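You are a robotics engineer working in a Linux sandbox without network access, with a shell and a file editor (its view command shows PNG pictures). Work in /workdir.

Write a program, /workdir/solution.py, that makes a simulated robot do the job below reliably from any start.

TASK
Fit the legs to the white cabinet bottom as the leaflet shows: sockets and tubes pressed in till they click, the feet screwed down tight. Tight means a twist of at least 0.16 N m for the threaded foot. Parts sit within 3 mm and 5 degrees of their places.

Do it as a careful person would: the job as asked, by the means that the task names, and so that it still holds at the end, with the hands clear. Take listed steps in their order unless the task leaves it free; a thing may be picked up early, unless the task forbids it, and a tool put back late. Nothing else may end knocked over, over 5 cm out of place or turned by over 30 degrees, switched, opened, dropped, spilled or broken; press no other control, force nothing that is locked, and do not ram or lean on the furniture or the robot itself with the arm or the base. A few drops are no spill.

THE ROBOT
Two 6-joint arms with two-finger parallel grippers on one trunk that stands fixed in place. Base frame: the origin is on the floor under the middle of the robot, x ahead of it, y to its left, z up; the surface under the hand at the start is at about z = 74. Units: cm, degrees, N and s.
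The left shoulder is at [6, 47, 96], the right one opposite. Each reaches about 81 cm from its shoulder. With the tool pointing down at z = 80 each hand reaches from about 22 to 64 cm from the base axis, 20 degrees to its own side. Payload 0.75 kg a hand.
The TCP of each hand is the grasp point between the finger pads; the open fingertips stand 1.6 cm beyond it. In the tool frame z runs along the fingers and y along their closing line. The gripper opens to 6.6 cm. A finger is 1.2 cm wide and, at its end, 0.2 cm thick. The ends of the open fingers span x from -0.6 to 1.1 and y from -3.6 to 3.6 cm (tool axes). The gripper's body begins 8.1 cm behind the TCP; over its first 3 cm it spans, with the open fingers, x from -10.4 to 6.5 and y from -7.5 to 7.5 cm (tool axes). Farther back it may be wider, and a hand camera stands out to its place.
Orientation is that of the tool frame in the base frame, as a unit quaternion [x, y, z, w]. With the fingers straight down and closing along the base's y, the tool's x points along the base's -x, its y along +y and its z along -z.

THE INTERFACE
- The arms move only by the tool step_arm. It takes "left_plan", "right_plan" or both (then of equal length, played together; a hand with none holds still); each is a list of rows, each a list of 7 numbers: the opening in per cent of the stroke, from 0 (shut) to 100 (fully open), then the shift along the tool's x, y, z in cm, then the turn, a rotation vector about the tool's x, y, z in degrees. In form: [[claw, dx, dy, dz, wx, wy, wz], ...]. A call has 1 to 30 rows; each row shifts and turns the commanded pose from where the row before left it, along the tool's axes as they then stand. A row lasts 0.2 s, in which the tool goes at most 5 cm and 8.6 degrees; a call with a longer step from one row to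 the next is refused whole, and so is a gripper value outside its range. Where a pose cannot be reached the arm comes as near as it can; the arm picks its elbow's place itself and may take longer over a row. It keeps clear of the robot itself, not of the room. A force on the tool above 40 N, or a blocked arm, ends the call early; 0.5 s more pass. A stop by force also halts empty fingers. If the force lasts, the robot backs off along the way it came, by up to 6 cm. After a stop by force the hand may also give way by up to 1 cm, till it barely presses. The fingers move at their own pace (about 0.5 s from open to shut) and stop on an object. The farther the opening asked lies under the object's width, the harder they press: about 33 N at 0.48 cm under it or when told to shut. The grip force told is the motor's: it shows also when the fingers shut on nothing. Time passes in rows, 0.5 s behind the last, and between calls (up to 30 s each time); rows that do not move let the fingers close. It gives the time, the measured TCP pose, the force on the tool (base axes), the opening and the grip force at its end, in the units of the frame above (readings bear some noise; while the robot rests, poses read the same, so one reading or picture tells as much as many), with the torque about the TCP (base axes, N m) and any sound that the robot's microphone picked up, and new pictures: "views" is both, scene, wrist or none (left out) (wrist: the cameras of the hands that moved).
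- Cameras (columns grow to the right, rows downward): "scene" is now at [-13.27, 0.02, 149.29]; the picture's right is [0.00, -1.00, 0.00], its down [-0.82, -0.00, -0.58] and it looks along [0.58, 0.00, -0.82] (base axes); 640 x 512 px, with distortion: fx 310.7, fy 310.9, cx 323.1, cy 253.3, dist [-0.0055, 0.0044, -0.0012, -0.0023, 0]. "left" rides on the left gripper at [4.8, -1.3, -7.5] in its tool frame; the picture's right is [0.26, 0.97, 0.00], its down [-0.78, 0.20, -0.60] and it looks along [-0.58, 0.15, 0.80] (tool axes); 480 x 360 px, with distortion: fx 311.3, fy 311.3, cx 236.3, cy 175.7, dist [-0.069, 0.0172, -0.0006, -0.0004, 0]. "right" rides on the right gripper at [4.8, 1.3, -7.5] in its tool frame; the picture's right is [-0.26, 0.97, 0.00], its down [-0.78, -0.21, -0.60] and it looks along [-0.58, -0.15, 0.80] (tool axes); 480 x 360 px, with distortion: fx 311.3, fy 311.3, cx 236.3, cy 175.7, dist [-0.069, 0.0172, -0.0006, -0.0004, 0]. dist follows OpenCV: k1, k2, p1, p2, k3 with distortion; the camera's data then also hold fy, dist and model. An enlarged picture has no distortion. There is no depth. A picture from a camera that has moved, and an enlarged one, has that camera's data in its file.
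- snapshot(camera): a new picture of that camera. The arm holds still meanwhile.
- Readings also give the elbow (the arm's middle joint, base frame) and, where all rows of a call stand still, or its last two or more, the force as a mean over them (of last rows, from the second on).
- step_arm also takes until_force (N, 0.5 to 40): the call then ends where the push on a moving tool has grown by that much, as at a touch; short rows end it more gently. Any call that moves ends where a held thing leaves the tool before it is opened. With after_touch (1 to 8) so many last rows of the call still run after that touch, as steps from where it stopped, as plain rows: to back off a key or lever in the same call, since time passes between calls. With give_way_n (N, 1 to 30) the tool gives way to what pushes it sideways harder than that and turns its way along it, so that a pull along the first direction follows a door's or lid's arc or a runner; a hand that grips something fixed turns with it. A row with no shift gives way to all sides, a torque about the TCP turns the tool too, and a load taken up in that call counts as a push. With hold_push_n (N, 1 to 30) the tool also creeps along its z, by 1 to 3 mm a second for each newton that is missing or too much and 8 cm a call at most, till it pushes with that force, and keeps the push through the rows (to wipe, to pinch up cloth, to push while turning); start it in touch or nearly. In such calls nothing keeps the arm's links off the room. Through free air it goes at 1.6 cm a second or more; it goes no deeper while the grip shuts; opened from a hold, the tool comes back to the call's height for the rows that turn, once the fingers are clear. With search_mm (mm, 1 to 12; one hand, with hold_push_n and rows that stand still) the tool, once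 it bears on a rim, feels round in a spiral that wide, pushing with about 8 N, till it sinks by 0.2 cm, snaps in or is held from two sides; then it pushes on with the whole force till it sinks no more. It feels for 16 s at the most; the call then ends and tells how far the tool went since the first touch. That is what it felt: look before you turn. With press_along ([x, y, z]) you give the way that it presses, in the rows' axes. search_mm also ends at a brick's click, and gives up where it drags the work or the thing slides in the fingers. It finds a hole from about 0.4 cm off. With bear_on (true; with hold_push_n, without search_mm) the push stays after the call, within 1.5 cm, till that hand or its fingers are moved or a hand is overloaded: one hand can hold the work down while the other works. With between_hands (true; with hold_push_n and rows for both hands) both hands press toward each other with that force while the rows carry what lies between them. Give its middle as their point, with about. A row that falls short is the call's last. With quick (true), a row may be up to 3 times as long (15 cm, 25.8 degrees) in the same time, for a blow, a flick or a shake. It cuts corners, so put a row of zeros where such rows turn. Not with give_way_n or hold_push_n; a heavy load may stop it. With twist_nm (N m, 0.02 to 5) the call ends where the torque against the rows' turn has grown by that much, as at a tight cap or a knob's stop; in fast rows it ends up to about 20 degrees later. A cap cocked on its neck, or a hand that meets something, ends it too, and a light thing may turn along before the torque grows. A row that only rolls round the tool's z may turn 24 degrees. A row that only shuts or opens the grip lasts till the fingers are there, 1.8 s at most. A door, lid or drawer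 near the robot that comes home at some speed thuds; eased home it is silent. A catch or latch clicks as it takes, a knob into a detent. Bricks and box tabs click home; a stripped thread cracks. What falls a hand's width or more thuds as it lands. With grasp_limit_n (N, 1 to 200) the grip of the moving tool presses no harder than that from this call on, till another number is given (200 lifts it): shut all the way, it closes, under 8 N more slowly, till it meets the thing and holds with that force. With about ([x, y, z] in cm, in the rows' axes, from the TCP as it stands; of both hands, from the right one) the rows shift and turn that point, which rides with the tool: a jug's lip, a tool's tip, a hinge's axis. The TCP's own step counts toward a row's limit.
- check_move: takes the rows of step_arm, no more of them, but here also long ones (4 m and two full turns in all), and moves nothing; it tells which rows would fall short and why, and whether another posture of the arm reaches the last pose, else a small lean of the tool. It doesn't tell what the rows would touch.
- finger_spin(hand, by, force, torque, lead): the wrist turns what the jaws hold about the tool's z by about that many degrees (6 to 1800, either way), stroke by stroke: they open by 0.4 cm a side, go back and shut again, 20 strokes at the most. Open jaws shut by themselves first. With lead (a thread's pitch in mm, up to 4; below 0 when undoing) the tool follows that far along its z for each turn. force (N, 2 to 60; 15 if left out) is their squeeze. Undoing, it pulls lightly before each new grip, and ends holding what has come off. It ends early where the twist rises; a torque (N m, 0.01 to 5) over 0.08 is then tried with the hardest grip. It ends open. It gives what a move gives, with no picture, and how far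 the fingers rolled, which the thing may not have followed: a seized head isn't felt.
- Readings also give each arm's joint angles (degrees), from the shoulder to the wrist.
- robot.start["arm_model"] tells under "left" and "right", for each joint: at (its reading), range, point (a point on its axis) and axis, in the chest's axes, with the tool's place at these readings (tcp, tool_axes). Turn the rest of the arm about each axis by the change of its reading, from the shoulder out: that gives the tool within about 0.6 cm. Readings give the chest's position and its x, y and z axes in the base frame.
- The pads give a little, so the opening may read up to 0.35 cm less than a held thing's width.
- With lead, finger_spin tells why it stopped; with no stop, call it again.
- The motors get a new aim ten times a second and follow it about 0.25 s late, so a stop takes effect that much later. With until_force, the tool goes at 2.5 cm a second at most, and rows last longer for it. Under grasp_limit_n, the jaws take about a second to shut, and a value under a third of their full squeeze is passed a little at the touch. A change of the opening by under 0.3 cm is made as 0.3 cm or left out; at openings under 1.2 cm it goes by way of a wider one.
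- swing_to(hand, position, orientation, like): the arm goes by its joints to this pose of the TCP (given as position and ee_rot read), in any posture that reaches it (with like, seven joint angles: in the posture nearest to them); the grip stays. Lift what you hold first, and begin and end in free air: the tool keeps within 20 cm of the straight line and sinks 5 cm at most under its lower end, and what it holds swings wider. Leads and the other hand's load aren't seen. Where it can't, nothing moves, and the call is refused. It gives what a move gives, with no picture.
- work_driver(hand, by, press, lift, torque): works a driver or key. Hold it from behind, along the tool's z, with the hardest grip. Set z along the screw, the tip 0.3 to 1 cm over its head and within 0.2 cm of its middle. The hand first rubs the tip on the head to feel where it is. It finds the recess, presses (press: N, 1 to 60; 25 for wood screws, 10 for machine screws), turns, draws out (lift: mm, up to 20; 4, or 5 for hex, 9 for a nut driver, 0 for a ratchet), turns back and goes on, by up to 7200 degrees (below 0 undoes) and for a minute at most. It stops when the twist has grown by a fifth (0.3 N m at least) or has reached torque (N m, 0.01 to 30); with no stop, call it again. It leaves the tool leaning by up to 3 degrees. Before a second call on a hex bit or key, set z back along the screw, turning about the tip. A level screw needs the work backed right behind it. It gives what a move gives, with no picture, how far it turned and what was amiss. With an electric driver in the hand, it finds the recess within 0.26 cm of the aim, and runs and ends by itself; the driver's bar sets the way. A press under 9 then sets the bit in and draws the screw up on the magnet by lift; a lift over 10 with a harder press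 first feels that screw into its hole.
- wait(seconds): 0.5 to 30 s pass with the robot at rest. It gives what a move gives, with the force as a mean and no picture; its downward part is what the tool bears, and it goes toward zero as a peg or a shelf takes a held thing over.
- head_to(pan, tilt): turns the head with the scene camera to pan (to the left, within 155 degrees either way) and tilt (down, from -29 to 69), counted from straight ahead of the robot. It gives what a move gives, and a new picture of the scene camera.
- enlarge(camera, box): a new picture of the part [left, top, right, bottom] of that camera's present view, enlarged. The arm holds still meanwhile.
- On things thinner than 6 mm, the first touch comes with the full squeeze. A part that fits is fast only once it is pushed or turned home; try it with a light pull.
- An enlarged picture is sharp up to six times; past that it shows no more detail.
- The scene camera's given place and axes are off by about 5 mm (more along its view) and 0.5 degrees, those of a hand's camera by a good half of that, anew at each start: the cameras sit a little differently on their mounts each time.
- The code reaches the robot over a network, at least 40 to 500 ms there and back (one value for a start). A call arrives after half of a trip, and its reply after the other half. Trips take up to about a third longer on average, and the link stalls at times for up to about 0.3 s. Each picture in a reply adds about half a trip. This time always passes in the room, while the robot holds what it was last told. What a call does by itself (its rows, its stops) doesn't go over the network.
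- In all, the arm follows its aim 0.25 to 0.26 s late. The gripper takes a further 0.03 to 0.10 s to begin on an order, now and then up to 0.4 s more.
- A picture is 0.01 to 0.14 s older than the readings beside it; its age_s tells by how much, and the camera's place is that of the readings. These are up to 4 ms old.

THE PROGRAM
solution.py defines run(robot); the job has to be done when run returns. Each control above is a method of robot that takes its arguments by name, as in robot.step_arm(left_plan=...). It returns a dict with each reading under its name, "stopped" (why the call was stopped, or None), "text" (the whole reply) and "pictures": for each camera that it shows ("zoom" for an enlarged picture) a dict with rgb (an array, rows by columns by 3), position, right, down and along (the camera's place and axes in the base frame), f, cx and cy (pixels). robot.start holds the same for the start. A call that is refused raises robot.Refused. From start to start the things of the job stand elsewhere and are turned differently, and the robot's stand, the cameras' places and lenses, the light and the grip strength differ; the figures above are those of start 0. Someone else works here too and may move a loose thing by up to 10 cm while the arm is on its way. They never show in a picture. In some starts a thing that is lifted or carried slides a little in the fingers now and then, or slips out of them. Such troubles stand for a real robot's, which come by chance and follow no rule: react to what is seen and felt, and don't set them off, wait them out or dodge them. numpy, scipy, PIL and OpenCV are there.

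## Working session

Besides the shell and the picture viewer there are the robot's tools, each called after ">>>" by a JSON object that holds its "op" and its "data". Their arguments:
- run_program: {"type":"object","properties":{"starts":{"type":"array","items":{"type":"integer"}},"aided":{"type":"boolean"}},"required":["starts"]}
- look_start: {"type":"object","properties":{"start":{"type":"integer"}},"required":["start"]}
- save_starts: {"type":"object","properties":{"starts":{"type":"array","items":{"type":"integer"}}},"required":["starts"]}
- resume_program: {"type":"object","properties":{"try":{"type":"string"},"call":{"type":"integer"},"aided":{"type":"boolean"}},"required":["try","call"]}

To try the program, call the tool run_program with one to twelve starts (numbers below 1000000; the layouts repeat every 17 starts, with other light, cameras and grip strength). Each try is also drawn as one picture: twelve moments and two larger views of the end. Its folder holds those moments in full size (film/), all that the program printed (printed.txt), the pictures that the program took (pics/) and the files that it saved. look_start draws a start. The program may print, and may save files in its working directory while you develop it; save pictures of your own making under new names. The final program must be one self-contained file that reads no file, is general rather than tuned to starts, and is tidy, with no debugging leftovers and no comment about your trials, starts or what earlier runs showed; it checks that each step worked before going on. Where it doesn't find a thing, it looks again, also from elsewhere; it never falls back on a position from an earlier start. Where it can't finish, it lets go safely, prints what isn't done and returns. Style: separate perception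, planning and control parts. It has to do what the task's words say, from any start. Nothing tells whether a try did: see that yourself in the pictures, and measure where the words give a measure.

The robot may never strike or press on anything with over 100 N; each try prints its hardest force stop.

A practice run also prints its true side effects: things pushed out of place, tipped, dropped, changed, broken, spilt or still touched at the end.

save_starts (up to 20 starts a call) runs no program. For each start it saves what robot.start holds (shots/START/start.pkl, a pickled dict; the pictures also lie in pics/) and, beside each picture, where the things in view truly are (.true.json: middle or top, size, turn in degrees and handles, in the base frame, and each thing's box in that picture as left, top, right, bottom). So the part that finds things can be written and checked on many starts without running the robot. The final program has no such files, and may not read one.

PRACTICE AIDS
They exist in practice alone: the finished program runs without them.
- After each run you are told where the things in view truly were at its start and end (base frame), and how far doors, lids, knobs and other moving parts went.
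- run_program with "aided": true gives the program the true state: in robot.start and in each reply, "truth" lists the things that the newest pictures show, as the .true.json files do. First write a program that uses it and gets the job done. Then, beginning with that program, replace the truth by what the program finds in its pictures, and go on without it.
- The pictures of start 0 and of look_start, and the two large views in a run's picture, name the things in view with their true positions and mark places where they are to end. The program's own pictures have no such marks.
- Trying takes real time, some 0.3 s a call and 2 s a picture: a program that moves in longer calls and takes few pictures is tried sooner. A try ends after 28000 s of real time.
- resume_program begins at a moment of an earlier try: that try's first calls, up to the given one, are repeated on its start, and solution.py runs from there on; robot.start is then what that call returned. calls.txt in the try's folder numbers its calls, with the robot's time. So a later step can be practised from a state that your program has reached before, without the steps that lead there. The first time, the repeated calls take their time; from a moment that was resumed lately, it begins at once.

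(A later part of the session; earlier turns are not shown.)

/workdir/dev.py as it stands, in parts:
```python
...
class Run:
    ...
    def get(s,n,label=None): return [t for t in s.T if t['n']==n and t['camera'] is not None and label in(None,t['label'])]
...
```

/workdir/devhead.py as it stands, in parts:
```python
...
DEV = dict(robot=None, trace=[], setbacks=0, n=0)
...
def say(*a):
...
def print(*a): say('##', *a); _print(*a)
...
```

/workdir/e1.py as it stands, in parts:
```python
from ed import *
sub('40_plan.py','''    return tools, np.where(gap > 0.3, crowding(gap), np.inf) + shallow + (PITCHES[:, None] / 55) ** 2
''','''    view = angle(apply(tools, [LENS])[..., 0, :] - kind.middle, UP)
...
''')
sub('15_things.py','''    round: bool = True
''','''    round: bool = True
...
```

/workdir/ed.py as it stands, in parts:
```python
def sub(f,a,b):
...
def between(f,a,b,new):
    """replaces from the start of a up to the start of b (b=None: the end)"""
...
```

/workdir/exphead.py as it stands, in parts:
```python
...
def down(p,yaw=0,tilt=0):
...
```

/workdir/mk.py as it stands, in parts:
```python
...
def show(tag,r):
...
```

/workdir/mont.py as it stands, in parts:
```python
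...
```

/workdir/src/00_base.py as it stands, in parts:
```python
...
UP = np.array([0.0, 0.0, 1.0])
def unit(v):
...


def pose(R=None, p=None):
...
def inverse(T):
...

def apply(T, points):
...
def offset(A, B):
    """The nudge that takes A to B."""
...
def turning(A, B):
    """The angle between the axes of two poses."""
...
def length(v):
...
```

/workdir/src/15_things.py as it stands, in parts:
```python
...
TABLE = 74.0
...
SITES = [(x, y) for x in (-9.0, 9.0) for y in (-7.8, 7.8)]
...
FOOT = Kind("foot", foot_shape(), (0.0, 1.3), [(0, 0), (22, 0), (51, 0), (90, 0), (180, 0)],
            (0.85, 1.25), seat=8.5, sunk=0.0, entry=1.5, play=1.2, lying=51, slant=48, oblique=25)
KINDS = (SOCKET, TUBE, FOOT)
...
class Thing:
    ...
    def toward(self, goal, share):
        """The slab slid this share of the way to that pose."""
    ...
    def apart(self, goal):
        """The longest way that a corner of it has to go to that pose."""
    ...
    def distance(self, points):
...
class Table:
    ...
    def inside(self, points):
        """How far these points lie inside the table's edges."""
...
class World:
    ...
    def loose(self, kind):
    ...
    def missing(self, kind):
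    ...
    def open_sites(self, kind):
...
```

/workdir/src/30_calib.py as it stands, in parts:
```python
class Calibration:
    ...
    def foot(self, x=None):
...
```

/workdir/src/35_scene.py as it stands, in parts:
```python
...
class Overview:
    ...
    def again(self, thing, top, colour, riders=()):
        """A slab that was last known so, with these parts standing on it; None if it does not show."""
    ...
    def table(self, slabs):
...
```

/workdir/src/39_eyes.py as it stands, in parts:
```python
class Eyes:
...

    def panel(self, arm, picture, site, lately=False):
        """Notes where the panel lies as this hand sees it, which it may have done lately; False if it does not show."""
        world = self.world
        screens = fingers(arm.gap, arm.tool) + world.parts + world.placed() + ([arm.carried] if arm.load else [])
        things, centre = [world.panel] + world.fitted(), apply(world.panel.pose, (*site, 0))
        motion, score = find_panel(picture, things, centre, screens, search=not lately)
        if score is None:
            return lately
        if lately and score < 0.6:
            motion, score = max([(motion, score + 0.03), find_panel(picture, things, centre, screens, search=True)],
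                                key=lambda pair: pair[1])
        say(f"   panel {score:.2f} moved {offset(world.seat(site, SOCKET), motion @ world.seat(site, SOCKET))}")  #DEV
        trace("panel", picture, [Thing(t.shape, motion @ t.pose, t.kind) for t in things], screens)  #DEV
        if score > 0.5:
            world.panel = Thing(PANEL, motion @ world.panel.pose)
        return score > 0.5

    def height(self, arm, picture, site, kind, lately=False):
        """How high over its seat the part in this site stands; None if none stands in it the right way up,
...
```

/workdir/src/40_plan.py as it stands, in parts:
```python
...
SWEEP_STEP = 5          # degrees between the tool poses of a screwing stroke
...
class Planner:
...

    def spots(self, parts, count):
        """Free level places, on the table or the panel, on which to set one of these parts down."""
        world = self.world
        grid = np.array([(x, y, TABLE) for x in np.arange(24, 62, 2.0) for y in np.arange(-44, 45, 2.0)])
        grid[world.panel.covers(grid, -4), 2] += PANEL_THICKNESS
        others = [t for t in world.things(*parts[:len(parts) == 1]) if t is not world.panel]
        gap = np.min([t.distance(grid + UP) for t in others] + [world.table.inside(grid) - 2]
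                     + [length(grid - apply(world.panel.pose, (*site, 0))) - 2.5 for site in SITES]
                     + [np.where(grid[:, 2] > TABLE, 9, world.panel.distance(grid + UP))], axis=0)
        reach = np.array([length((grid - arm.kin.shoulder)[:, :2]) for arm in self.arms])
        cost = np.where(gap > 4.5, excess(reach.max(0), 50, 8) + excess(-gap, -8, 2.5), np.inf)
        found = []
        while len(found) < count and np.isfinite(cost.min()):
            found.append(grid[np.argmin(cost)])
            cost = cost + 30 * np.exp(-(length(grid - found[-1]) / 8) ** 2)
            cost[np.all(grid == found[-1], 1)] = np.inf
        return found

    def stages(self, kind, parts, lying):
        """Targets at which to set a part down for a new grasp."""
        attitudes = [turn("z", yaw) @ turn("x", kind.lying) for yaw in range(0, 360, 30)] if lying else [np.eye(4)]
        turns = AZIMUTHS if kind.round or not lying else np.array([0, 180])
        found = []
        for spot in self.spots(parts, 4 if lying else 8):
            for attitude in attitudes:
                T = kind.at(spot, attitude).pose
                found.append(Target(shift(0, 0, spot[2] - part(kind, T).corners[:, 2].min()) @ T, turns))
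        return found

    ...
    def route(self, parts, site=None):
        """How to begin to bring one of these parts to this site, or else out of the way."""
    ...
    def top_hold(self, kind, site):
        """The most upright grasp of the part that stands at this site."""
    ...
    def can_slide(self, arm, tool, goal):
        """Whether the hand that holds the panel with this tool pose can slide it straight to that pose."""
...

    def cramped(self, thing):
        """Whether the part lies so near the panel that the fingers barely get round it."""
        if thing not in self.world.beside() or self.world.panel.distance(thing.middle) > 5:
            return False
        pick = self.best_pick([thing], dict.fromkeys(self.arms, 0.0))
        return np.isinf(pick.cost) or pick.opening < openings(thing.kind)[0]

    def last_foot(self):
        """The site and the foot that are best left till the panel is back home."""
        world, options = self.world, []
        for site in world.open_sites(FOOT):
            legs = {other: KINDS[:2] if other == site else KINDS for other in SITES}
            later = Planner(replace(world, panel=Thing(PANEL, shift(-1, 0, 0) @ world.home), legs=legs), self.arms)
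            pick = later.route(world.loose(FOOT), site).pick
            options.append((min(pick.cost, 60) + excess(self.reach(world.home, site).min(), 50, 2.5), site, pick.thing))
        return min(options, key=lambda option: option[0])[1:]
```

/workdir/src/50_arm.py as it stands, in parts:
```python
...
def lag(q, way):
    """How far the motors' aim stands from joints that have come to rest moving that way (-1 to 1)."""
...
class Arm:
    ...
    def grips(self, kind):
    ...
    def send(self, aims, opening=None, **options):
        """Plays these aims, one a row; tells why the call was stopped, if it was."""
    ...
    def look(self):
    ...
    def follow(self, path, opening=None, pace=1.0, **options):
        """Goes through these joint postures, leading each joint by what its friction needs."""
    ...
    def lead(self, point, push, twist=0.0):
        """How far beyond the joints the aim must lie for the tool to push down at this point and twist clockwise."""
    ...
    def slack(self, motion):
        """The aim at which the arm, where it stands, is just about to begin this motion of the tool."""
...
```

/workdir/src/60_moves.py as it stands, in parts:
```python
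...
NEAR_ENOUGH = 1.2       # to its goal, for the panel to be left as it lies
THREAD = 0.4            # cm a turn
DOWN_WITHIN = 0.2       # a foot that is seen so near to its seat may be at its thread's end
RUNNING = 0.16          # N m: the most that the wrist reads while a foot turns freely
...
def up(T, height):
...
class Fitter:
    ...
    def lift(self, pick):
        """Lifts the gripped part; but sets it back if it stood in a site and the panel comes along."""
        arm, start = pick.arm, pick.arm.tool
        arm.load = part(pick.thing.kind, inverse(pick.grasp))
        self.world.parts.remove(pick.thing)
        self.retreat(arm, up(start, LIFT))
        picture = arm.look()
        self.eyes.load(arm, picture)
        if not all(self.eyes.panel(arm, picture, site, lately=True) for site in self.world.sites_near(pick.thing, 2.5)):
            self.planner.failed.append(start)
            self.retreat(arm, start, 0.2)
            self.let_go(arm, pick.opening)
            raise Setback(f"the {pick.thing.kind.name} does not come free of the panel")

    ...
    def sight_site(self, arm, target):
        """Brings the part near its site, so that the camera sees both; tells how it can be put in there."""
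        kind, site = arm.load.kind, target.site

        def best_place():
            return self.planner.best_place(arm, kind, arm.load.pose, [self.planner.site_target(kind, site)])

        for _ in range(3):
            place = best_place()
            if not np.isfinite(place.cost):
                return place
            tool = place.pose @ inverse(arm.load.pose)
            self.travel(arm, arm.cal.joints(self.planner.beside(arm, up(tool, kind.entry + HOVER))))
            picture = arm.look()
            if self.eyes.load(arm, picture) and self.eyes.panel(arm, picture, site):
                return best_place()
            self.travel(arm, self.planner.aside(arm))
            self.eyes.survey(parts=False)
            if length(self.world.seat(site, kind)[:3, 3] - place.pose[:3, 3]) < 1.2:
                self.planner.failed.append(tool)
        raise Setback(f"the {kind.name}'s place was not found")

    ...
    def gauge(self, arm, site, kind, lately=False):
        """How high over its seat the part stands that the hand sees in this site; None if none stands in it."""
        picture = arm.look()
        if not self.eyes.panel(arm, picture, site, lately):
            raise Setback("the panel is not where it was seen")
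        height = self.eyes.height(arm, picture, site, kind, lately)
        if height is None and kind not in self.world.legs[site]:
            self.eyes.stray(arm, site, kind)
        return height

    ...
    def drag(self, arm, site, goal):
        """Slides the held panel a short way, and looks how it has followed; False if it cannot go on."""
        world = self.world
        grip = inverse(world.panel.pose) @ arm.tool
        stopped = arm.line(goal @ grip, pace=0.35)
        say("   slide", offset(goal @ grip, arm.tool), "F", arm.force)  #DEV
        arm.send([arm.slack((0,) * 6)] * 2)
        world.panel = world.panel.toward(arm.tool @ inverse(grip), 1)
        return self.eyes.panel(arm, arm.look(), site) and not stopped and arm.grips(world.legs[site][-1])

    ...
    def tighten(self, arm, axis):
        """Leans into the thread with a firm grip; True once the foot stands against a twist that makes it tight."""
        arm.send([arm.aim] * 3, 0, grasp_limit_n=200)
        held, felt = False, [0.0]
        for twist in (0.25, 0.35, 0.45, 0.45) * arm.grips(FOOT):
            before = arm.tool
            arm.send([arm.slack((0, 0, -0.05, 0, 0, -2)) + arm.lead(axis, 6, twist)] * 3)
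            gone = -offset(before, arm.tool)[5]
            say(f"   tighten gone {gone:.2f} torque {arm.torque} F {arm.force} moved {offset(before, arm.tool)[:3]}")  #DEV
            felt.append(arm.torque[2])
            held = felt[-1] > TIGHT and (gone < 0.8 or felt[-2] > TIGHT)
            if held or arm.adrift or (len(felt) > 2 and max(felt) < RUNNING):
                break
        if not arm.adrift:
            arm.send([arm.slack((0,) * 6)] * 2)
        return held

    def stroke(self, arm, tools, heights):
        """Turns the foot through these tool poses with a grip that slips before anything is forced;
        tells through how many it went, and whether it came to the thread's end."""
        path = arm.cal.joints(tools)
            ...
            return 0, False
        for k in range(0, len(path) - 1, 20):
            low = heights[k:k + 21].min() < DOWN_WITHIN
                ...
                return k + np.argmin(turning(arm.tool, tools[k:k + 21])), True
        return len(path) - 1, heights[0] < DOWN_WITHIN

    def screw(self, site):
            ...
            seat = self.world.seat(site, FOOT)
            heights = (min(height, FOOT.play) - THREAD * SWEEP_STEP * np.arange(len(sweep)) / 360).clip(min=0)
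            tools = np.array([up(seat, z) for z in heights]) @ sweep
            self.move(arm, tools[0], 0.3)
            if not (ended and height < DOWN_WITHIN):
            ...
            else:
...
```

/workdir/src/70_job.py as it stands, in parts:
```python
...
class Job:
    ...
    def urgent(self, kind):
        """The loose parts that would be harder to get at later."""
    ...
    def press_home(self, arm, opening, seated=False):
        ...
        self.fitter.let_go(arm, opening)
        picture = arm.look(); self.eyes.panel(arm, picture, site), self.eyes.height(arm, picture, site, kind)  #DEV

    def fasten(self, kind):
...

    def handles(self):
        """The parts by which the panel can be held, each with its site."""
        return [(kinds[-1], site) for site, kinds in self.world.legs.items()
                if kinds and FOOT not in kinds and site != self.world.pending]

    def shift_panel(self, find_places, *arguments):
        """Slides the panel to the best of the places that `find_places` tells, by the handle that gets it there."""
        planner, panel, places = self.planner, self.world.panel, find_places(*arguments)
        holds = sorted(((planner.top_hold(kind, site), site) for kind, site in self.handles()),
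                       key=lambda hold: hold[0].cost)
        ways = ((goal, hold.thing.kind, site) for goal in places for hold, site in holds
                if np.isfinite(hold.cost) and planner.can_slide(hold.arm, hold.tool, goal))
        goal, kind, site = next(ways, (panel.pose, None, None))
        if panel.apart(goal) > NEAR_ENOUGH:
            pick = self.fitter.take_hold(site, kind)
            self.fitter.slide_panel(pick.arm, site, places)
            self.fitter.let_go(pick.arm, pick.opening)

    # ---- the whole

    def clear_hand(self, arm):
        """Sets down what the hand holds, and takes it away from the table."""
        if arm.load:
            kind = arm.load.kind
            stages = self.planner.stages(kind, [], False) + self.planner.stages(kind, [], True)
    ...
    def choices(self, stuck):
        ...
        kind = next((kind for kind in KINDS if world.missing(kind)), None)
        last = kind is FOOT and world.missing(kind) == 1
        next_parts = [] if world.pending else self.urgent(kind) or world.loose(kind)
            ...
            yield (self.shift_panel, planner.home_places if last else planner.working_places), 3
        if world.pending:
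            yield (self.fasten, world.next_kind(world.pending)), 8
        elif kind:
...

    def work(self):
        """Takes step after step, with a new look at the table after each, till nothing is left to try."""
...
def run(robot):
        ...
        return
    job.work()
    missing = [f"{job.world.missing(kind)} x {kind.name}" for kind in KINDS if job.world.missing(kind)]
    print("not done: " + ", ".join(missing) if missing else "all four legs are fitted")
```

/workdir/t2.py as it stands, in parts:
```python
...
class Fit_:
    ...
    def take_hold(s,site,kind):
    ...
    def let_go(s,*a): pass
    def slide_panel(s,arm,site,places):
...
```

```bash
cd /workdir && d=$(ls -d runs/028*27*); sed -n 420,462p $d/dev.txt | cut -c1-220; python3 tr.py 28:27 749 760 foot | cut -c1-250
```

```text
 704   1276      down [ 0.07 -0.14  1.72] bias [-0.02  0.05 -0.08]
 705   1277      down [-0.12  0.07  1.38] bias [0.05 0.01 0.05]
 705   1277    near [-0.12  0.07  1.38]
 706   1278    probe [-0.01  0.03  1.15] F [-13.6   8.5   6.3]
 706   1278    in [-0.01  0.03  1.15] F [-13.6   8.5   6.3]
 707   1278    panel 0.76 moved [-0.03  0.02 -0.02 -0.03  0.06  0.15]
 715   1292    panel 0.81 moved [ 0.02  0.01  0.   -0.01  0.03 -0.11]
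 715   1292    height 0.70 miss [-0.02 -0.02  1.22] tilt 0.4 upright True
 718   1300    turn 0 miss [ 0.11  0.01 -0.1   0.07  0.21  0.56] torque [-0.04 -0.27  0.06] F [-10.3   5.3  -2. ]
 719   1304    turn 20 miss [-0.06 -0.05 -0.08 -0.09  0.01  0.42] torque [-0.25 -0.25  0.1 ] F [ 4.5 -2.6 -7.1]
 720   1308    turn 40 miss [-0.11  0.02 -0.08  0.1  -0.08  0.19] torque [-0.03 -0.19  0.07] F [ 3.8 -2.7 -7.2]
 721   1309    turn 60 miss [-0.14  0.03  0.02 -0.12  0.27  0.43] torque [-0.04 -0.29  0.07] F [-13.    7.1  -8.3]
 721   1309    stroke 305 total 305
 726   1321    panel 0.82 moved [ 0.02 -0.01  0.    0.03  0.01 -0.03]
 726   1321    height 0.72 miss [-0.02 -0.01  0.87] tilt 0.6 upright True
 729   1330    turn 0 miss [ 0.08  0.05 -0.22  0.19  0.37  0.41] torque [-0.12 -0.26  0.07] F [-13.4   6.8  -1.9]
 730   1334    turn 20 miss [-0.09 -0.   -0.2   0.08  0.26  0.27] torque [-0.05 -0.18  0.07] F [ 7.3 -4.8 -6.1]
 731   1338    turn 40 miss [-0.1   0.   -0.19  0.15  0.17  0.24] torque [0.12 0.26 0.  ] F [13.2 -9.7 -1.7]
 732   1339    turn 60 miss [-0.08  0.03 -0.19  0.06  0.21  0.07] torque [0.24 0.09 0.05] F [ 6.7 -5.8 -6.4]
 732   1339    stroke 305 total 610
 737   1351    panel 0.81 moved [ 0.03 -0.   -0.01  0.02  0.01 -0.1 ]
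 737   1351    height 0.68 miss [-0.02 -0.01  0.53] tilt 0.5 upright True
 740   1359    turn 0 miss [-0.11 -0.03 -0.12  0.03  0.23  0.2 ] torque [0.13 0.25 0.08] F [-5.   2.1  2.8]
 741   1363    turn 20 miss [ 0.05  0.1  -0.12  0.28 -0.03  0.34] torque [0.2  0.25 0.05] F [12.4 -7.7  5.6]
 742   1367    turn 40 miss [ 0.1   0.01 -0.11 -0.2  -0.47  0.23] torque [ 0.05 -0.3   0.05] F [10.8 -5.7 -6.9]
 743   1368    turn 60 miss [-0.03  0.    0.13  0.01 -0.    0.36] torque [-0.05 -0.22  0.06] F [-9.2  5.9 -7.4]
 743   1368    stroke 305 total 915
 748   1380    panel 0.81 moved [ 0.03  0.01  0.01  0.02 -0.01 -0.05]
 748   1380    height 0.69 miss [-0.03  0.    0.18] tilt 0.4 upright True
 751   1389    turn 0 miss [-0.05  0.04 -0.18 -0.    0.35  0.5 ] torque [-0.03 -0.21  0.05] F [-12.    7.2  -1.5]
 752   1395    turn 20 miss [-0.   -0.05 -0.27 -0.01  0.02  0.38] torque [0.04 0.01 0.19] F [10.1 -6.2 -0.9]
 753   1400    ! None stopped in row 16 (left hand): the held thing left the tool; the commanded pose is now the measured one
 753   1400    turn 40 miss [ 0.27  0.26 -0.06  0.06 -0.52  7.72] torque [0.14 0.03 0.01] F [ 0.5  0.4 -0.4]
 753   1400    stroke 290 total 1205
 758   1413    panel 0.52 moved [-0.64  0.19  0.04  0.01 -0.01  1.84]
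 758   1413    height 0.28 miss [-0.02 -0.08 -0.48] tilt 1.8 upright True
 759   1414    part 0.39 at [48.74 18.33 85.3 ] tilt 22 off [-0.82 -0.67 -0.53]
 760   1420 ## the foot is not in its place
 765   1425    slab 1.85 moved [-1.66 -0.15 -0.04 -0.01 -0.05  0.35]
 768   1425    slab 1.86 moved [-0. -0.  0.  0.  0.  0.]
 771   1425    slab 1.86 moved [ 0.  0.  0.  0.  0. -0.]
 774   1425    slab 1.86 moved [ 0. -0.  0.  0.  0.  0.]
 774   1425 foot at [ 44.69 -39.49  75.51] tilt 1 to (-9.0, -7.8) by right cost 3.1
749 1381.4 step_arm left rows 2 claw 100 {} p [49.75, 18.28, 86.02] q6 149.6 gap 6.54 gf 0.1 F [2.2, -0.9, 3.9] M [0.1, 0.28, -0.03]  
750 1384.3 step_arm left rows 6 claw 0 {'grasp_limit_n': 9} p [49.7, 18.24, 85.89] q6 149.9 gap 4.93 gf 6.1 F [-3.7, 2.7, 4.5] M [-0.08, -0.1, 0.02]  
751 1389.1 step_arm left rows 17 claw 0 {'twist_nm': 0.2} p [49.96, 18.13, 85.83] q6 50.1 gap 4.93 gf 5.7 F [-12.0, 7.2, -1.5] M [-0.03, -0.21, 0.05]  
752 1395.0 step_arm left rows 18 claw 0 {'twist_nm': 0.2} p [49.84, 17.79, 85.66] q6 -49.5 gap 4.87 gf 7.0 F [10.1, -6.2, -0.9] M [0.04, 0.01, 0.19]  
753 1400.5 step_arm left rows 17 claw 0 {'twist_nm': 0.2} p [49.88, 18.32, 85.88] q6 -142.4 gap 3.04 gf 6.7 F [0.5, 0.4, -0.4] M [0.14, 0.03, 0.01]  stopped in row 16 (left hand): the held thing left
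754 1401.9 step_arm left rows 3 claw 100 {'grasp_limit_n': 200} p [49.9, 18.33, 85.88] q6 -142.3 gap 6.61 gf 0.0 F [-4.1, 3.6, -0.5] M [-0.05, -0.24, 0.02]  
755 1408.4 step_arm left rows 30 claw 100 {} p [49.99, 17.96, 87.91] q6 72.7 gap 6.61 gf 0.1 F [14.0, -9.0, -1.5] M [0.09, 0.25, 0.02]  
756 1411.0 step_arm left rows 10 claw 100 {} p [49.95, 18.09, 87.96] q6 149.8 gap 6.61 gf 0.0 F [9.7, -5.8, -3.5] M [0.03, -0.09, -0.04]  
757 1411.8 swing_to left rows 0 claw 0 {} p [49.94, 18.08, 87.97] q6 149.9 gap 6.61 gf 0.0 F [-3.5, 2.8, -2.2] M [-0.1, -0.2, 0.07]  
758 1412.6 step_arm left rows 1 claw 100 {} p [49.95, 18.08, 87.98] q6 149.9 gap 6.61 gf 0.1 F [-3.5, 1.6, -2.4] M [-0.1, -0.23, -0.01]  
       [([44.1, -39.9, 75.5], None), ([50.4, -40.1, 75.8], None), ([48.3, 2.8, 84.3], None), ([47.6, 18.4, 84.3], None)]
759 1414.5 step_arm left rows 1 claw 100 {} p [49.97, 18.07, 88.0] q6 149.9 gap 6.61 gf 0.0 F [-3.1, 1.6, -2.0] M [-0.08, -0.21, 0.02]  
       [([44.1, -39.9, 75.5], None), ([50.4, -40.1, 75.8], None), ([48.3, 2.8, 84.3], None), ([47.6, 18.4, 84.3], None)]
760 1420.5 step_arm left rows 5 claw 100 {} p [49.86, 18.16, 93.37] q6 149.9 gap 6.61 gf 0.1 F [0.7, -0.1, -5.6] M [-0.13, -0.23, -0.02]  
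```

```bash
cd /workdir && d=$(ls -d runs/028*24*); grep -n "##" $d/dev.txt | head -30; grep -n -B22 -A14 "place was not found" $d/dev.txt | cut -c1-200; cat show.py; cat src/20_fit.py
```

```text
46:  83    209 ## socket 1 is fast
71: 132    298 ## the socket's place was not found
104: 174    373 ## socket 2 is fast
131: 209    434 ## socket 3 is fast
168: 266    538 ## socket 4 is fast
204: 330    655 ## tube 1 is fast
250: 410    808 ## tube 2 is fast
263: 438    870 ## the tube slipped out of the right hand
295: 492    979 ## tube 3 is fast
334: 557   1107 ## tube 4 is fast
387: 649   1323 ## foot 1 is fast
437: 730   1513 ## foot 2 is fast
494: 831   1747 ## foot 3 is fast
557: 938   1973 ## foot 4 is fast
559: 944   1982 ## all four legs are fitted
560: 944   1982 ## real 6754 sim 1981.8
49-  86    212    panel 0.78 moved [-0.05  0.03  0.02  0.04  0.05 -2.14]
50-  87    214    slide [ 0.33 -0.13 -0.07  0.1  -0.3  -1.23] F [10.   7.  -4.3]
51-  89    216    panel 0.78 moved [-0.02 -0.    0.03 -0.07 -0.03 -4.69]
52-  90    218    slide [ 0.22 -0.04 -0.08 -0.03 -0.   -1.31] F [ 9.   7.9 -7.1]
53-  92    220    panel 0.80 moved [-0.06  0.09  0.   -0.06 -0.08 -7.01]
54-  92    220    goal [-0.48  1.   -0.05  0.08  0.05  8.22]
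55-  93    222    slide [ 0.05 -0.19  0.02 -0.11 -0.06 -1.38] F [-3.9 -5.1 -2.2]
56-  95    224    panel 0.78 moved [ 0.    0.01 -0.01 -0.02  0.07 -1.99]
57-  99    229    panel 0.76 moved [-0.02  0.01 -0.03  0.06  0.01  0.13]
58-  99    229    height 0.69 miss [-0. -0. -0.] tilt 0.2 upright True
59- 104    236    slab 1.83 moved [ 0.03 -0.05  0.03  0.12 -0.04  0.  ]
60- 104    236 socket at [45.02 16.17 77.45] tilt 0 to (9.0, -7.8) by left cost 2.9
61- 107    255    part 0.73 at [45.03 16.18 77.44] tilt 0 off [ 0.01  0.01 -0.01]
62- 107    255    pick cost 2.9 lean 10 roll [0. 0. 0.] opening 6.0
63- 109    260    at grasp [ 0.02 -0.11  0.07 -0.19 -0.21 -0.17] F [-6.6  5.2  3.2]
64- 112    264    held 0.78 gap 3.96 moved [-0.12  0.02 -0.01 -0.12 -0.38 -0.1 ]
65- 116    270    held 0.77 gap 3.96 moved [-0.    0.    0.   -0.01 -0.02  0.01]
66- 120    274    slab 1.83 moved [-0. -0.  0.  0.  0. -0.]
67- 122    281    held 0.77 gap 3.96 moved [-0.    0.    0.   -0.04  0.02  0.01]
68- 126    286    slab 1.83 moved [-0.   -0.    0.    0.    0.    0.01]
69- 128    293    held 0.77 gap 3.96 moved [-0.   -0.   -0.    0.04 -0.02  0.  ]
70- 132    298    slab 1.83 moved [ 0.  0.  0.  0.  0. -0.]
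71: 132    298 ## the socket's place was not found
72- 134    305    held 0.75 gap 3.96 moved [-0.    0.    0.    0.    0.04 -0.02]
73- 136    307    put [ 0.08 -0.05 -0.02 -0.24 -0.02  0.1 ] F [-8.  11.8  5.3]
74- 144    319    slab 1.76 moved [-0.  0.  0.  0.  0. -0.]
75- 144    319 socket at [38.08 -2.08 77.77] tilt 0 to (9.0, -7.8) by right cost 0.8
76- 146    338    part 0.72 at [38.14 -2.09 77.72] tilt 0 off [ 0.06 -0.01 -0.05]
77- 146    338    pick cost 0.8 lean 10 roll [0. 0. 0.] opening 6.0
78- 148    342    at grasp [ 0.09 -0.    0.09 -0.05  0.03 -0.08] F [ -8.4 -10.3   2.1]
79- 151    346    held 0.72 gap 4.07 moved [ 0.17 -0.02  0.04 -0.23 -0.1  -0.02]
80- 153    349    held 0.72 gap 4.07 moved [-0.   -0.    0.01  0.02 -0.05 -0.04]
81- 153    349    panel 0.68 moved [ 0.02 -0.01  0.    0.   -0.   -0.1 ]
82- 153    349    place (9.0, -7.8) cost 0.7
83- 156    352    held 0.73 gap 4.07 moved [ 0.    0.   -0.    0.01  0.06  0.08]
84- 156    352    panel 0.69 moved [-0.01 -0.03 -0.01 -0.   -0.    0.03]
85- 157    354      down [-0.09 -0.03  1.56] bias [0.06 0.02 0.1 ]
from dev import *
ims=[]
for a in sys.argv[3:]:
    if ':' in a: R=Run(a)
    else: ims.append(R.show(int(a),float(sys.argv[2])))
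mont(ims,'v/a.png',int(sys.argv[1]))

# ======================================================================================
# Perception: pictures, and shapes fitted to their edges
# ======================================================================================


EDGE_CONTRAST = 0.03


class Picture:
    """A picture without distortion, and the pose of its camera."""

    def __init__(self, rgb, focal, centre, camera):
        self.rgb = rgb.astype(np.float32)
        self.focal, self.centre, self.camera = np.array(focal, float), np.array(centre, float), camera
        self.size = np.array(rgb.shape[1::-1])
        self._edge_maps = {}

    @classmethod
    def of(cls, raw):
        focal, centre = (raw["f"], raw.get("fy", raw["f"])), (raw["cx"], raw["cy"])
        rgb = np.ascontiguousarray(raw["rgb"], dtype=np.uint8)
        if raw.get("dist") is not None:
            K = np.array([[focal[0], 0, centre[0]], [0, focal[1], centre[1]], [0, 0, 1.0]])
            maps = cv2.initUndistortRectifyMap(K, np.array(raw["dist"], float), None, K, rgb.shape[1::-1], cv2.CV_32F)
            rgb = cv2.remap(rgb, *maps, cv2.INTER_CUBIC, borderMode=cv2.BORDER_REPLICATE)
        axes = np.array([raw["right"], raw["down"], raw["along"]], float).T
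        return cls(rgb, focal, centre, pose(Rotation.from_matrix(axes).as_matrix(), raw["position"]))

    @property
    def eye(self):
        return self.camera[:3, 3]

    def project(self, points):
        """The pixels of points in the room."""
        return self.pixels(apply(inverse(self.camera), points))

    def ground(self, pixels, z):
        """The points at height z that these pixels show."""
        ways = self.rays(pixels) @ self.camera[:3, :3].T
        return self.eye + ways * (z - self.eye[2]) / ways[..., 2:]

    def silhouette(self, things):
        mask = np.zeros(self.rgb.shape[:2], np.uint8)
        for thing in things:
            for solid in thing.shape.solids:
                hull = cv2.convexHull(np.round(8 * self.project(apply(thing.pose, solid.corners()))).astype(np.int32))
                cv2.fillConvexPoly(mask, hull, 1, shift=3)
        return mask.astype(bool)

    def pixels(self, points):
        return points[..., :2] / np.maximum(points[..., 2:], 0.5) * self.focal + self.centre

    def rays(self, pixels):
        flat = (np.asarray(pixels, float) - self.centre) / self.focal
        return np.concatenate([flat, np.ones(flat.shape[:-1] + (1,))], -1)

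    def inside(self, pixels, margin=3):
        return np.all((pixels >= margin) & (pixels < self.size - margin), axis=-1)

    def colours(self, pixels):
        return cv2.remap(self.rgb, pixels.astype(np.float32), None, cv2.INTER_LINEAR,
                         borderMode=cv2.BORDER_REPLICATE)

    def crossings(self, pixels, normals, reach, keep=4):
        """Offsets and strengths (0 to 1) of the clearest edges along each normal."""
        s = np.arange(-np.ceil(reach) - 3, np.ceil(reach) + 3.1, 0.5)
        across = pixels[:, None] + s[:, None] * normals[:, None]
        along = normals[:, None, ::-1] * (1, -1)
        profile = sum(self.colours(across + k * along) for k in (-2, -1, 0, 1, 2)) / 5
        slope = np.sqrt(np.mean((2 * gaussian_filter1d(profile, 1.6, axis=1, order=1)) ** 2, -1))
        contrast = slope / (profile.mean(-1) + 30) / EDGE_CONTRAST
        before, here, after = slope[:, :-2], slope[:, 1:-1], slope[:, 2:]
        peak = (here > before) & (here >= after) & (np.abs(s[1:-1]) <= reach)
        strength = np.where(peak, (contrast ** 2 / (1 + contrast ** 2))[:, 1:-1], 0)
        place = s[1:-1] + (0.25 * (after - before) / np.maximum(2 * here - before - after, 1e-6)).clip(-0.5, 0.5)
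        best = np.argsort(-strength, axis=1)[:, :keep]
        return np.take_along_axis(place, best, 1), np.take_along_axis(strength, best, 1)

    def edge_maps(self, spread):
        """For each of eight directions, how near (on the scale of `spread` pixels) such an edge is."""
        if spread not in self._edge_maps:
            smooth = cv2.GaussianBlur(self.rgb, (0, 0), 1.1)
            gx, gy = (cv2.Sobel(smooth, cv2.CV_32F, a, 1 - a, scale=0.125) for a in (1, 0))
            xx, yy, xy = (gx * gx).mean(-1), (gy * gy).mean(-1), (gx * gy).mean(-1)
            contrast = (xx + yy) / ((smooth.mean(-1) + 30) * EDGE_CONTRAST) ** 2
            direction = np.arctan2(2 * xy, xx - yy) / 2
            disc = cv2.getStructuringElement(cv2.MORPH_ELLIPSE, (2 * (spread // 2) + 1,) * 2)
            maps = [contrast / (1 + contrast) * np.cos(direction - k * np.pi / 8) ** 12 for k in range(8)]
            self._edge_maps[spread] = np.array([cv2.GaussianBlur(cv2.dilate(m.astype(np.float32), disc), (0, 0),
                                                                 spread / 3) for m in maps])
        return self._edge_maps[spread]


def direction_index(vectors, turned=0):
    """Which of a picture's eight edge maps belongs to these normals."""
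    return np.round((heading(vectors) + turned) / 22.5).astype(int) % 8


@dataclass
class Sight:
    """A shape in a picture. `place` gives its pose in the camera's frame for the unknowns of a fit;
    `screens` are other shapes, with their poses in the camera's frame, that may stand in the way."""
    picture: Picture
    shape: Shape
    place: object
    screens: list = field(default_factory=list)
    spacing: float = 5.0

    def samples(self, x):
        """Edge points (own frame) that should show, with their pixels and their normals in the picture."""
        T = self.place(x)
        eye = inverse(T)[:3, 3]
        points, ways = self.shape.edges(eye, self.spacing * length(eye) / self.picture.focal[0])
        seen = apply(T, points)
        keep = (seen[:, 2] > 2) & self.picture.inside(self.picture.pixels(seen))
        for shape, S in self.screens:
            to_screen = inverse(S)
            keep[keep] = ~shape.hides(apply(to_screen, seen[keep]), to_screen[:3, 3], 0.06)
        points, ways = points[keep], ways[keep]
        pixels = self.picture.pixels(apply(T, points))
        along = unit(self.picture.pixels(apply(T, points + 0.01 * ways)) - pixels)
        return points, pixels, along[:, ::-1] * (1, -1)

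    def linearise(self, x, reach):
        points, pixels, normals = self.samples(x)
        if len(points) < 3:
            return np.zeros((0, len(x))), np.zeros((0, 4)), np.zeros((0, 4))
        moved = [self.picture.pixels(apply(self.place(x + 1e-3 * e), points)) for e in np.eye(len(x))]
        slopes = np.sum((np.array(moved) - pixels) * normals, -1).T / 1e-3
        return (slopes,) + self.picture.crossings(pixels, normals, reach)

    def support(self, x, width=1.2):
        """For each edge point that should show, how well the picture bears it out (0 to 1)."""
        _, pixels, normals = self.samples(x)
        if len(pixels) < 3:
            return np.zeros(0)
        places, strengths = self.picture.crossings(pixels, normals, 3 * width)
        return (strengths * np.exp(-0.5 * (places / width) ** 2)).max(1)

    def slide(self, x, radius, spread):
        """The shift in the picture at which the edges match best, and that match (0 to 1)."""
        _, pixels, normals = self.samples(x)
        if len(pixels) < 8:
            return np.zeros(2), 0.0
        pick = slice(None, None, 1 + len(pixels) // 300)
        pixels, normals = pixels[pick], normals[pick]
        maps = self.picture.edge_maps(spread)
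        kind = direction_index(normals)
        steps = np.arange(-radius, radius + 1, max(spread // 2, 1))
        shifts = np.stack(np.meshgrid(steps, steps), -1).reshape(-1, 2)
        at = np.round(pixels + shifts[:, None]).astype(int)
        fits = self.picture.inside(at, 0)
        at = at.clip(0, self.picture.size - 1)
        match = np.where(fits, maps[kind, at[..., 1], at[..., 0]], 0.25).mean(1)
        best = np.argmax(match - 0.03 * (length(shifts) / radius) ** 2)
        return shifts[best].astype(float), float(match[best])


@dataclass
class Fit:
    x: np.ndarray
    information: np.ndarray     # what the edges alone say, as an inverse covariance
    covariance: np.ndarray
    score: float
    count: int


def fit_edges(sights, doubt, start=None, reaches=(10, 5, 3, 2)):
    """The unknowns, expected at zero within `doubt`, that lay the shapes' edges on the pictures' edges."""
    doubt = np.asarray(doubt, float)
    prior = np.diag(doubt ** -2.0) if doubt.ndim == 1 else np.linalg.inv(doubt)
    x = np.zeros(len(prior)) if start is None else np.array(start, float)
    information = 0 * prior
    for reach in reaches:
        slopes, places, strengths = (np.vstack(a) for a in zip(*[s.linearise(x, reach) for s in sights]))
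        step = np.zeros(len(x))
        for width in np.geomspace(reach / 2, max(reach / 5, 0.6), 6):
            share = strengths * np.exp(-0.5 * ((places - (slopes @ step)[:, None]) / width) ** 2)
            share /= (share.sum(1, keepdims=True) + 0.15) * max(2.0, 2 * width) ** 2
            information = slopes.T @ (share.sum(1)[:, None] * slopes)
            step = np.linalg.solve(information + prior, slopes.T @ (share * places).sum(1) - prior @ x)
        x = x + step
    support = np.concatenate([s.support(x) for s in sights])
    return Fit(x, information, np.linalg.inv(information + prior), float(support.sum() / (len(support) + 5)),
               len(support))
```

```bash
cd /workdir && sed -n 60,120p dev.py; python3 show.py 3 1 28:24 116 153 156 && echo ok
```

```text
    O=Overview(tiles); return O,O.panel(),O.boards(),tiles
class FakeRobot:
    def __init__(s,d):
        s.start=pickle.load(open(d+'/log.pkl','rb'))[0][2]
        for c,p in s.start['pictures'].items(): p['rgb']=np.zeros((8,8,3),np.uint8)
def offline(d):
    f=d+'/world.pkl'
    if not os.path.exists(f):
        O,P,B,tiles=first_look(d); tab=O.table([P]+B); lf=O.leaflet(P); parts=PartFinder(O,[P]+B,lf,tab).find()
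        pickle.dump((tab.edges,[l.shape.corners for l in lf],P.pose,[b.pose for b in B],[(KINDS.index(p.kind),p.pose) for p in parts]),open(f,'wb'))
    e,lf,P,B,parts=pickle.load(open(f,'rb'))
    W=World(Table(e),[Thing(Shape([Block(l)]),np.eye(4)) for l in lf],Thing(PANEL,P),[Thing(BOARD,b) for b in B],P,P,[part(KINDS[k],T) for k,T in parts])
    r=FakeRobot(d); return W,[Arm(r,h) for h in ('left','right')]
KN={k.name:k for k in KINDS}
def thing_of(n,T):
    if isinstance(n,np.ndarray): return Thing(Shape([Block(n)]),T)
    if n in KN: return part(KN[n],T)
    return Thing(BOARD if n=='board' else PANEL,T)
class Run:
    def __init__(s,d):
        d=str(d)
        if not d.startswith('runs'): a,b=d.split(':'); d=f'runs/{int(a):03d}_start{b}'
        s.d=d; s.L=pics_of(d); s.T=pickle.load(open(d+'/trace.pkl','rb'))
    def pic(s,t):
        p=load(list(s.L[t['n']][2]['pictures'].values())[0]['file']); p.camera=t['camera']; return p
    def get(s,n,label=None): return [t for t in s.T if t['n']==n and t['camera'] is not None and label in(None,t['label'])]
    def show(s,n,scale=1,gamma=.6,label=None):
        ts=s.get(n,label); p=s.pic(ts[0]); S=[]
        for t in ts:
            th=[thing_of(*a) for a in t['things']]
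            S+=[sight_of(p,a,lambda x:x,[thing_of(*b) for b in t['screens']]+[b for b in th[1:] if b is not a],7) for a in th]
        return draw(p,S,np.zeros(6),scale,gamma)
    def truth(s,n): return s.L[n][2].get('truth',[])
def aims_of(R):
    """per call: (index, hand, q before, q after, aim before, aim after, rows)"""
    st=R.L[0][2]; K={h:Kinematics(st['arm_model'][h],np.array(st['chest position'])) for h in ('left','right')}
    T={}; q={}; out=[]
    for i,(name,kw,r) in enumerate(R.L):
        for h in K:
            if h+'_position' not in r: continue
            qn=qfine(K[h],r,h)
            if name=='swing_to' and kw['hand']==h: T[h]=pose(Rotation.from_quat(kw['orientation']).as_matrix(),kw['position'])
            elif name=='step_arm' and h+'_plan' in kw and T.get(h) is not None:
                a0=K[h].joints(T[h])
                for row in kw[h+'_plan']: T[h]=T[h]@pose(spin(row[4:]),row[1:4])
                if r['stopped'] or any('out of reach' in k for k in r): T[h]=None
                else: out.append((i,h,q[h],qn,a0,K[h].joints(T[h]),len(kw[h+'_plan'])))
            q[h]=qn
    return out
ok
```

View /workdir/v/a.png

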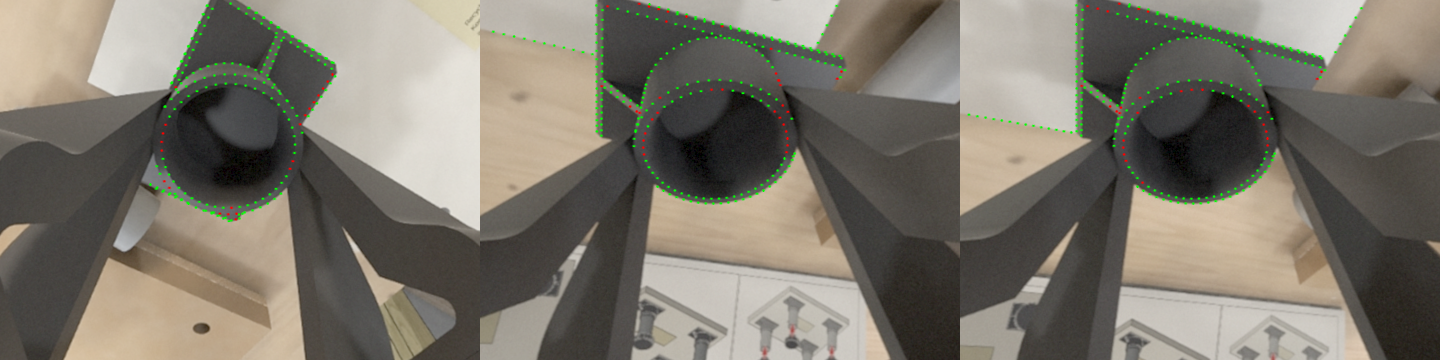

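```bash
cd /workdir && cp -r src old/src6 && cat > e5.py <<'EOF'
from ed import *
# A: a panel that cannot show is no setback
sub('39_eyes.py','''    def panel(self, arm, picture, site, lately=False):
        """Notes where the panel lies as this hand sees it, which it may have done lately; False if it does not show."""
''','''    def panel(self, arm, picture, site, lately=False, strict=False):
        """Notes where the panel lies as this hand sees it, which it may have done lately. False if it is not
        found; when strict, also if too little of it can show."""
''')
sub('39_eyes.py','''        if score is None:
            return lately
''','''        if score is None:
            say("   panel hidden")  #DEV
            return not strict
''')
sub('60_moves.py','''        for _ in range(3):
            place = best_place()
''','''        for surveys in range(3):
            place = best_place()
''')
sub('60_moves.py','''self.eyes.panel(arm, picture, site):
                return best_place()''','''self.eyes.panel(arm, picture, site, strict=not surveys):
                return best_place()''')
# B
sub('60_moves.py','''        if height is None and kind not in self.world.legs[site]:''','''        if height is None and not lately and kind not in self.world.legs[site]:''')
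# C
between('60_moves.py','''        for k in range(0, len(path) - 1, 20):''','''        return len(path) - 1, heights[0] < DOWN_WITHIN''','''        free = max(np.sum(heights > DOWN_WITHIN) - 1, 0)
        marks = sorted({0, *range(free, len(path) - 3, 8), len(path) - 1})
        for first, last in zip(marks, marks[1:]):
            low = heights[last] <= DOWN_WITHIN
            stopped = arm.follow(path[first + 1:last + 1], **({"twist_nm": 0.14} if low else {}))
            say(f"   turn {first}-{last} miss {offset(tools[last], arm.tool)} torque {arm.torque} F {arm.force} gap {arm.gap}")  #DEV
            if stopped or (low and arm.torque[2] > RUNNING):
                return first + np.argmin(turning(arm.tool, tools[first:last + 1])), True
''')
EOF
cat ed.py; python3 e5.py; sed -n '/def stroke/,/def screw/p' src/60_moves.py
```

```text
def sub(f,a,b):
    s=open('/workdir/src/'+f).read(); assert s.count(a)==1,(f,s.count(a),a); open('/workdir/src/'+f,'w').write(s.replace(a,b))
def between(f,a,b,new):
    """replaces from the start of a up to the start of b (b=None: the end)"""
    s=open('/workdir/src/'+f).read(); assert s.count(a)==1,(f,s.count(a),a); i=s.index(a); j=len(s) if b is None else s.index(b,i)
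    open('/workdir/src/'+f,'w').write(s[:i]+new+s[j:])
    def stroke(self, arm, tools, heights):
        """Turns the foot through these tool poses with a grip that slips before anything is forced;
        tells through how many it went, and whether it came to the thread's end."""
        path = arm.cal.joints(tools)
        arm.send([arm.aim] * 6, 0, grasp_limit_n=9)
        if not arm.grips(FOOT):
            return 0, False
        free = max(np.sum(heights > DOWN_WITHIN) - 1, 0)
        marks = sorted({0, *range(free, len(path) - 3, 8), len(path) - 1})
        for first, last in zip(marks, marks[1:]):
            low = heights[last] <= DOWN_WITHIN
            stopped = arm.follow(path[first + 1:last + 1], **({"twist_nm": 0.14} if low else {}))
            say(f"   turn {first}-{last} miss {offset(tools[last], arm.tool)} torque {arm.torque} F {arm.force} gap {arm.gap}")  #DEV
            if stopped or (low and arm.torque[2] > RUNNING):
                return first + np.argmin(turning(arm.tool, tools[first:last + 1])), True
        return len(path) - 1, heights[0] < DOWN_WITHIN

    def screw(self, site):
```

```bash
cd /workdir && cat > e6.py <<'EOF'
from ed import *
sub('60_moves.py','''            heights = (min(height, FOOT.play) - THREAD * SWEEP_STEP * np.arange(len(sweep)) / 360).clip(min=0)
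            tools = np.array([up(seat, z) for z in heights]) @ sweep
''','''            heights = np.clip(height, 0, FOOT.play) - THREAD * SWEEP_STEP * np.arange(len(sweep)) / 360
            heights = heights[heights > -0.07].clip(min=0)
            tools = np.array([up(seat, z) @ tool for z, tool in zip(heights, sweep)])
''')
sub('60_moves.py','''            arm.send([arm.slack((0, 0, -0.05, 0, 0, -2)) + arm.lead(axis, 6, twist)] * 3)
''','''            lead = arm.lead(axis, 7, twist)
            arm.send([arm.q + lag(arm.q, (lead / 0.15).clip(-1, 1)) + lead] * 3)
''')
sub('60_moves.py','''        grip = inverse(world.panel.pose) @ arm.tool
''','''        grip, gap = inverse(world.panel.pose) @ arm.tool, arm.gap
''')
sub('60_moves.py','''and not stopped and arm.grips(world.legs[site][-1])''','''and not stopped and abs(arm.gap - gap) < 0.5''')
sub('60_moves.py','''        picture = arm.look()
        if not self.eyes.panel(arm, picture, site, lately):''','''        picture = arm.look()
        if not self.eyes.panel(arm, picture, site, lately):''')
# D
sub('40_plan.py','''    def spots(self, parts, count):
        """Free level places, on the table or the panel, on which to set one of these parts down."""''','''    def spots(self, kind, parts, count):
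        """Free level places, on the table or the panel, on which to set one of these parts down.
        A foot may be the last part, and must not lie in the panel's way home."""''')
sub('40_plan.py','''        gap = np.min([t.distance(grid + UP) for t in others] + [world.table.inside(grid) - 2]
                     + [length(grid - apply(world.panel.pose, (*site, 0))) - 2.5 for site in SITES]
                     + [np.where(grid[:, 2] > TABLE, 9, world.panel.distance(grid + UP))], axis=0)
''','''        panels = [world.panel.toward(world.home, share) for share in ((0, 0.5, 1) if kind is FOOT else (0,))]
        gap = np.min([t.distance(grid + UP) for t in others] + [world.table.inside(grid) - 2]
                     + [length(grid - apply(world.panel.pose, (*site, 0))) - 2.5 for site in SITES]
                     + [np.where(grid[:, 2] > TABLE, 9, panel.distance(grid + UP)) for panel in panels], axis=0)
''')
sub('40_plan.py','self.spots(parts, 4 if lying else 8)','self.spots(kind, parts, 4 if lying else 8)')
# F
sub('40_plan.py','''    def last_foot(self):
        """The site and the foot that are best left till the panel is back home."""
        world, options = self.world, []
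        for site in world.open_sites(FOOT):''','''    def last_foot(self):
        """The site and the foot that are best left till the panel is back home."""
        return self.easiest_at_home(tuple(self.world.open_sites(FOOT)), tuple(self.world.loose(FOOT)))

    @cache
    def easiest_at_home(self, sites, feet):
        world, options = self.world, []
        for site in sites:''')
sub('40_plan.py','later.route(world.loose(FOOT), site).pick','later.route(feet, site).pick')
# E
sub('40_plan.py','''    def cramped(self, thing):''','''    def unscrews(self, site):
        """Whether sliding the panel home by the foot at this site would tend to undo the foot."""
        panel = self.world.panel
        lever = panel.middle - apply(panel.pose, (*site, 0))
        return np.cross(lever, unit(self.world.home[:3, 3] - panel.middle))[2] > 3

    def cramped(self, thing):''')
between('70_job.py','''    def handles(self):''','''    # ---- the whole''','''    def handles(self):
        """The parts by which the panel can be held, each with its site; feet only once all of them are on."""
        world = self.world
        return [(kinds[-1], site) for site, kinds in world.legs.items()
                if kinds and site != world.pending and not (FOOT in kinds and world.missing(FOOT))]

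    def shift_panel(self, find_places, *arguments):
        """Slides the panel to the best of the places that `find_places` tells, by the handle that gets it there.
        A foot that has served as the handle has to be tightened again."""
        world, planner, places = self.world, self.planner, find_places(*arguments)
        holds = [(planner.top_hold(kind, site), kind, site) for kind, site in self.handles()]
        holds.sort(key=lambda hold: hold[0].cost + 15 * (hold[1] is FOOT and planner.unscrews(hold[2])))
        ways = ((goal, kind, site) for goal in places for hold, kind, site in holds
                if np.isfinite(hold.cost) and planner.can_slide(hold.arm, hold.tool, goal))
        goal, kind, site = next(ways, (world.panel.pose, None, None))
        if world.panel.apart(goal) > NEAR_ENOUGH:
            pick = self.fitter.take_hold(site, kind)
            if kind is FOOT:
                world.legs[site].pop()
                world.pending = site
            self.fitter.slide_panel(pick.arm, site, places)
            self.fitter.let_go(pick.arm, pick.opening)

''')
between('70_job.py','''        last = kind is FOOT and world.missing(kind) == 1''','''        if world.pending:
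            yield''','''        homeward = world.missing(FOOT) <= 1
        next_parts = [] if world.pending else self.urgent(kind) or world.loose(kind)
        if self.handles() and not homeward and (stuck or (next_parts and all(map(planner.cramped, next_parts)))):
            yield (self.shift_panel, planner.working_places, kind), 2
        if self.handles() and world.astray(world.home if homeward else world.bench) > (3 if kind else 4.2):
          if not (homeward and kind and DEV.get('skip')):  #DEV
            yield (self.shift_panel, planner.home_places if homeward else planner.working_places), 3
''')
between('70_job.py','''    job.work()''',None,'''    job.work()
    world = job.world
    left = [f"{world.missing(kind)} x {kind.name} not fitted" for kind in KINDS if world.missing(kind)]
    if world.astray(world.home) > 5:
        left.append("the cabinet bottom is not back in its place")
    print("not done: " + ", ".join(left) if left else "all four legs are fitted")
''')
sub('15_things.py','''    @property
    def slabs(self):''','''    def astray(self, place):
        """How far the panel lies from this pose."""
        return length(self.panel.middle - place[:3, 3])

    @property
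    def slabs(self):''')
sub('70_job.py','''        picture = arm.look(); self.eyes.panel(arm, picture, site), self.eyes.height(arm, picture, site, kind)  #DEV
''','')
EOF
python3 e6.py; sed -n '/def choices/,/def work/p' src/70_job.py; grep -n "DEV" dev.py t2.py
```

```text
    def choices(self, stuck):
        """The steps that may come next, in order of preference: each with its arguments and how often to try it."""
        world, planner = self.world, self.planner
        if any(arm.popped for arm in self.arms):
            yield (self.review,), 2
        kind = next((kind for kind in KINDS if world.missing(kind)), None)
        homeward = world.missing(FOOT) <= 1
        next_parts = [] if world.pending else self.urgent(kind) or world.loose(kind)
        if self.handles() and not homeward and (stuck or (next_parts and all(map(planner.cramped, next_parts)))):
            yield (self.shift_panel, planner.working_places, kind), 2
        if self.handles() and world.astray(world.home if homeward else world.bench) > (3 if kind else 4.2):
          if not (homeward and kind and DEV.get('skip')):  #DEV
            yield (self.shift_panel, planner.home_places if homeward else planner.working_places), 3
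        if world.pending:
            yield (self.fasten, world.next_kind(world.pending)), 8
        elif kind:
            yield ((self.bring, kind), 16) if world.loose(kind) else ((self.search, kind), 3)

    def work(self):
```

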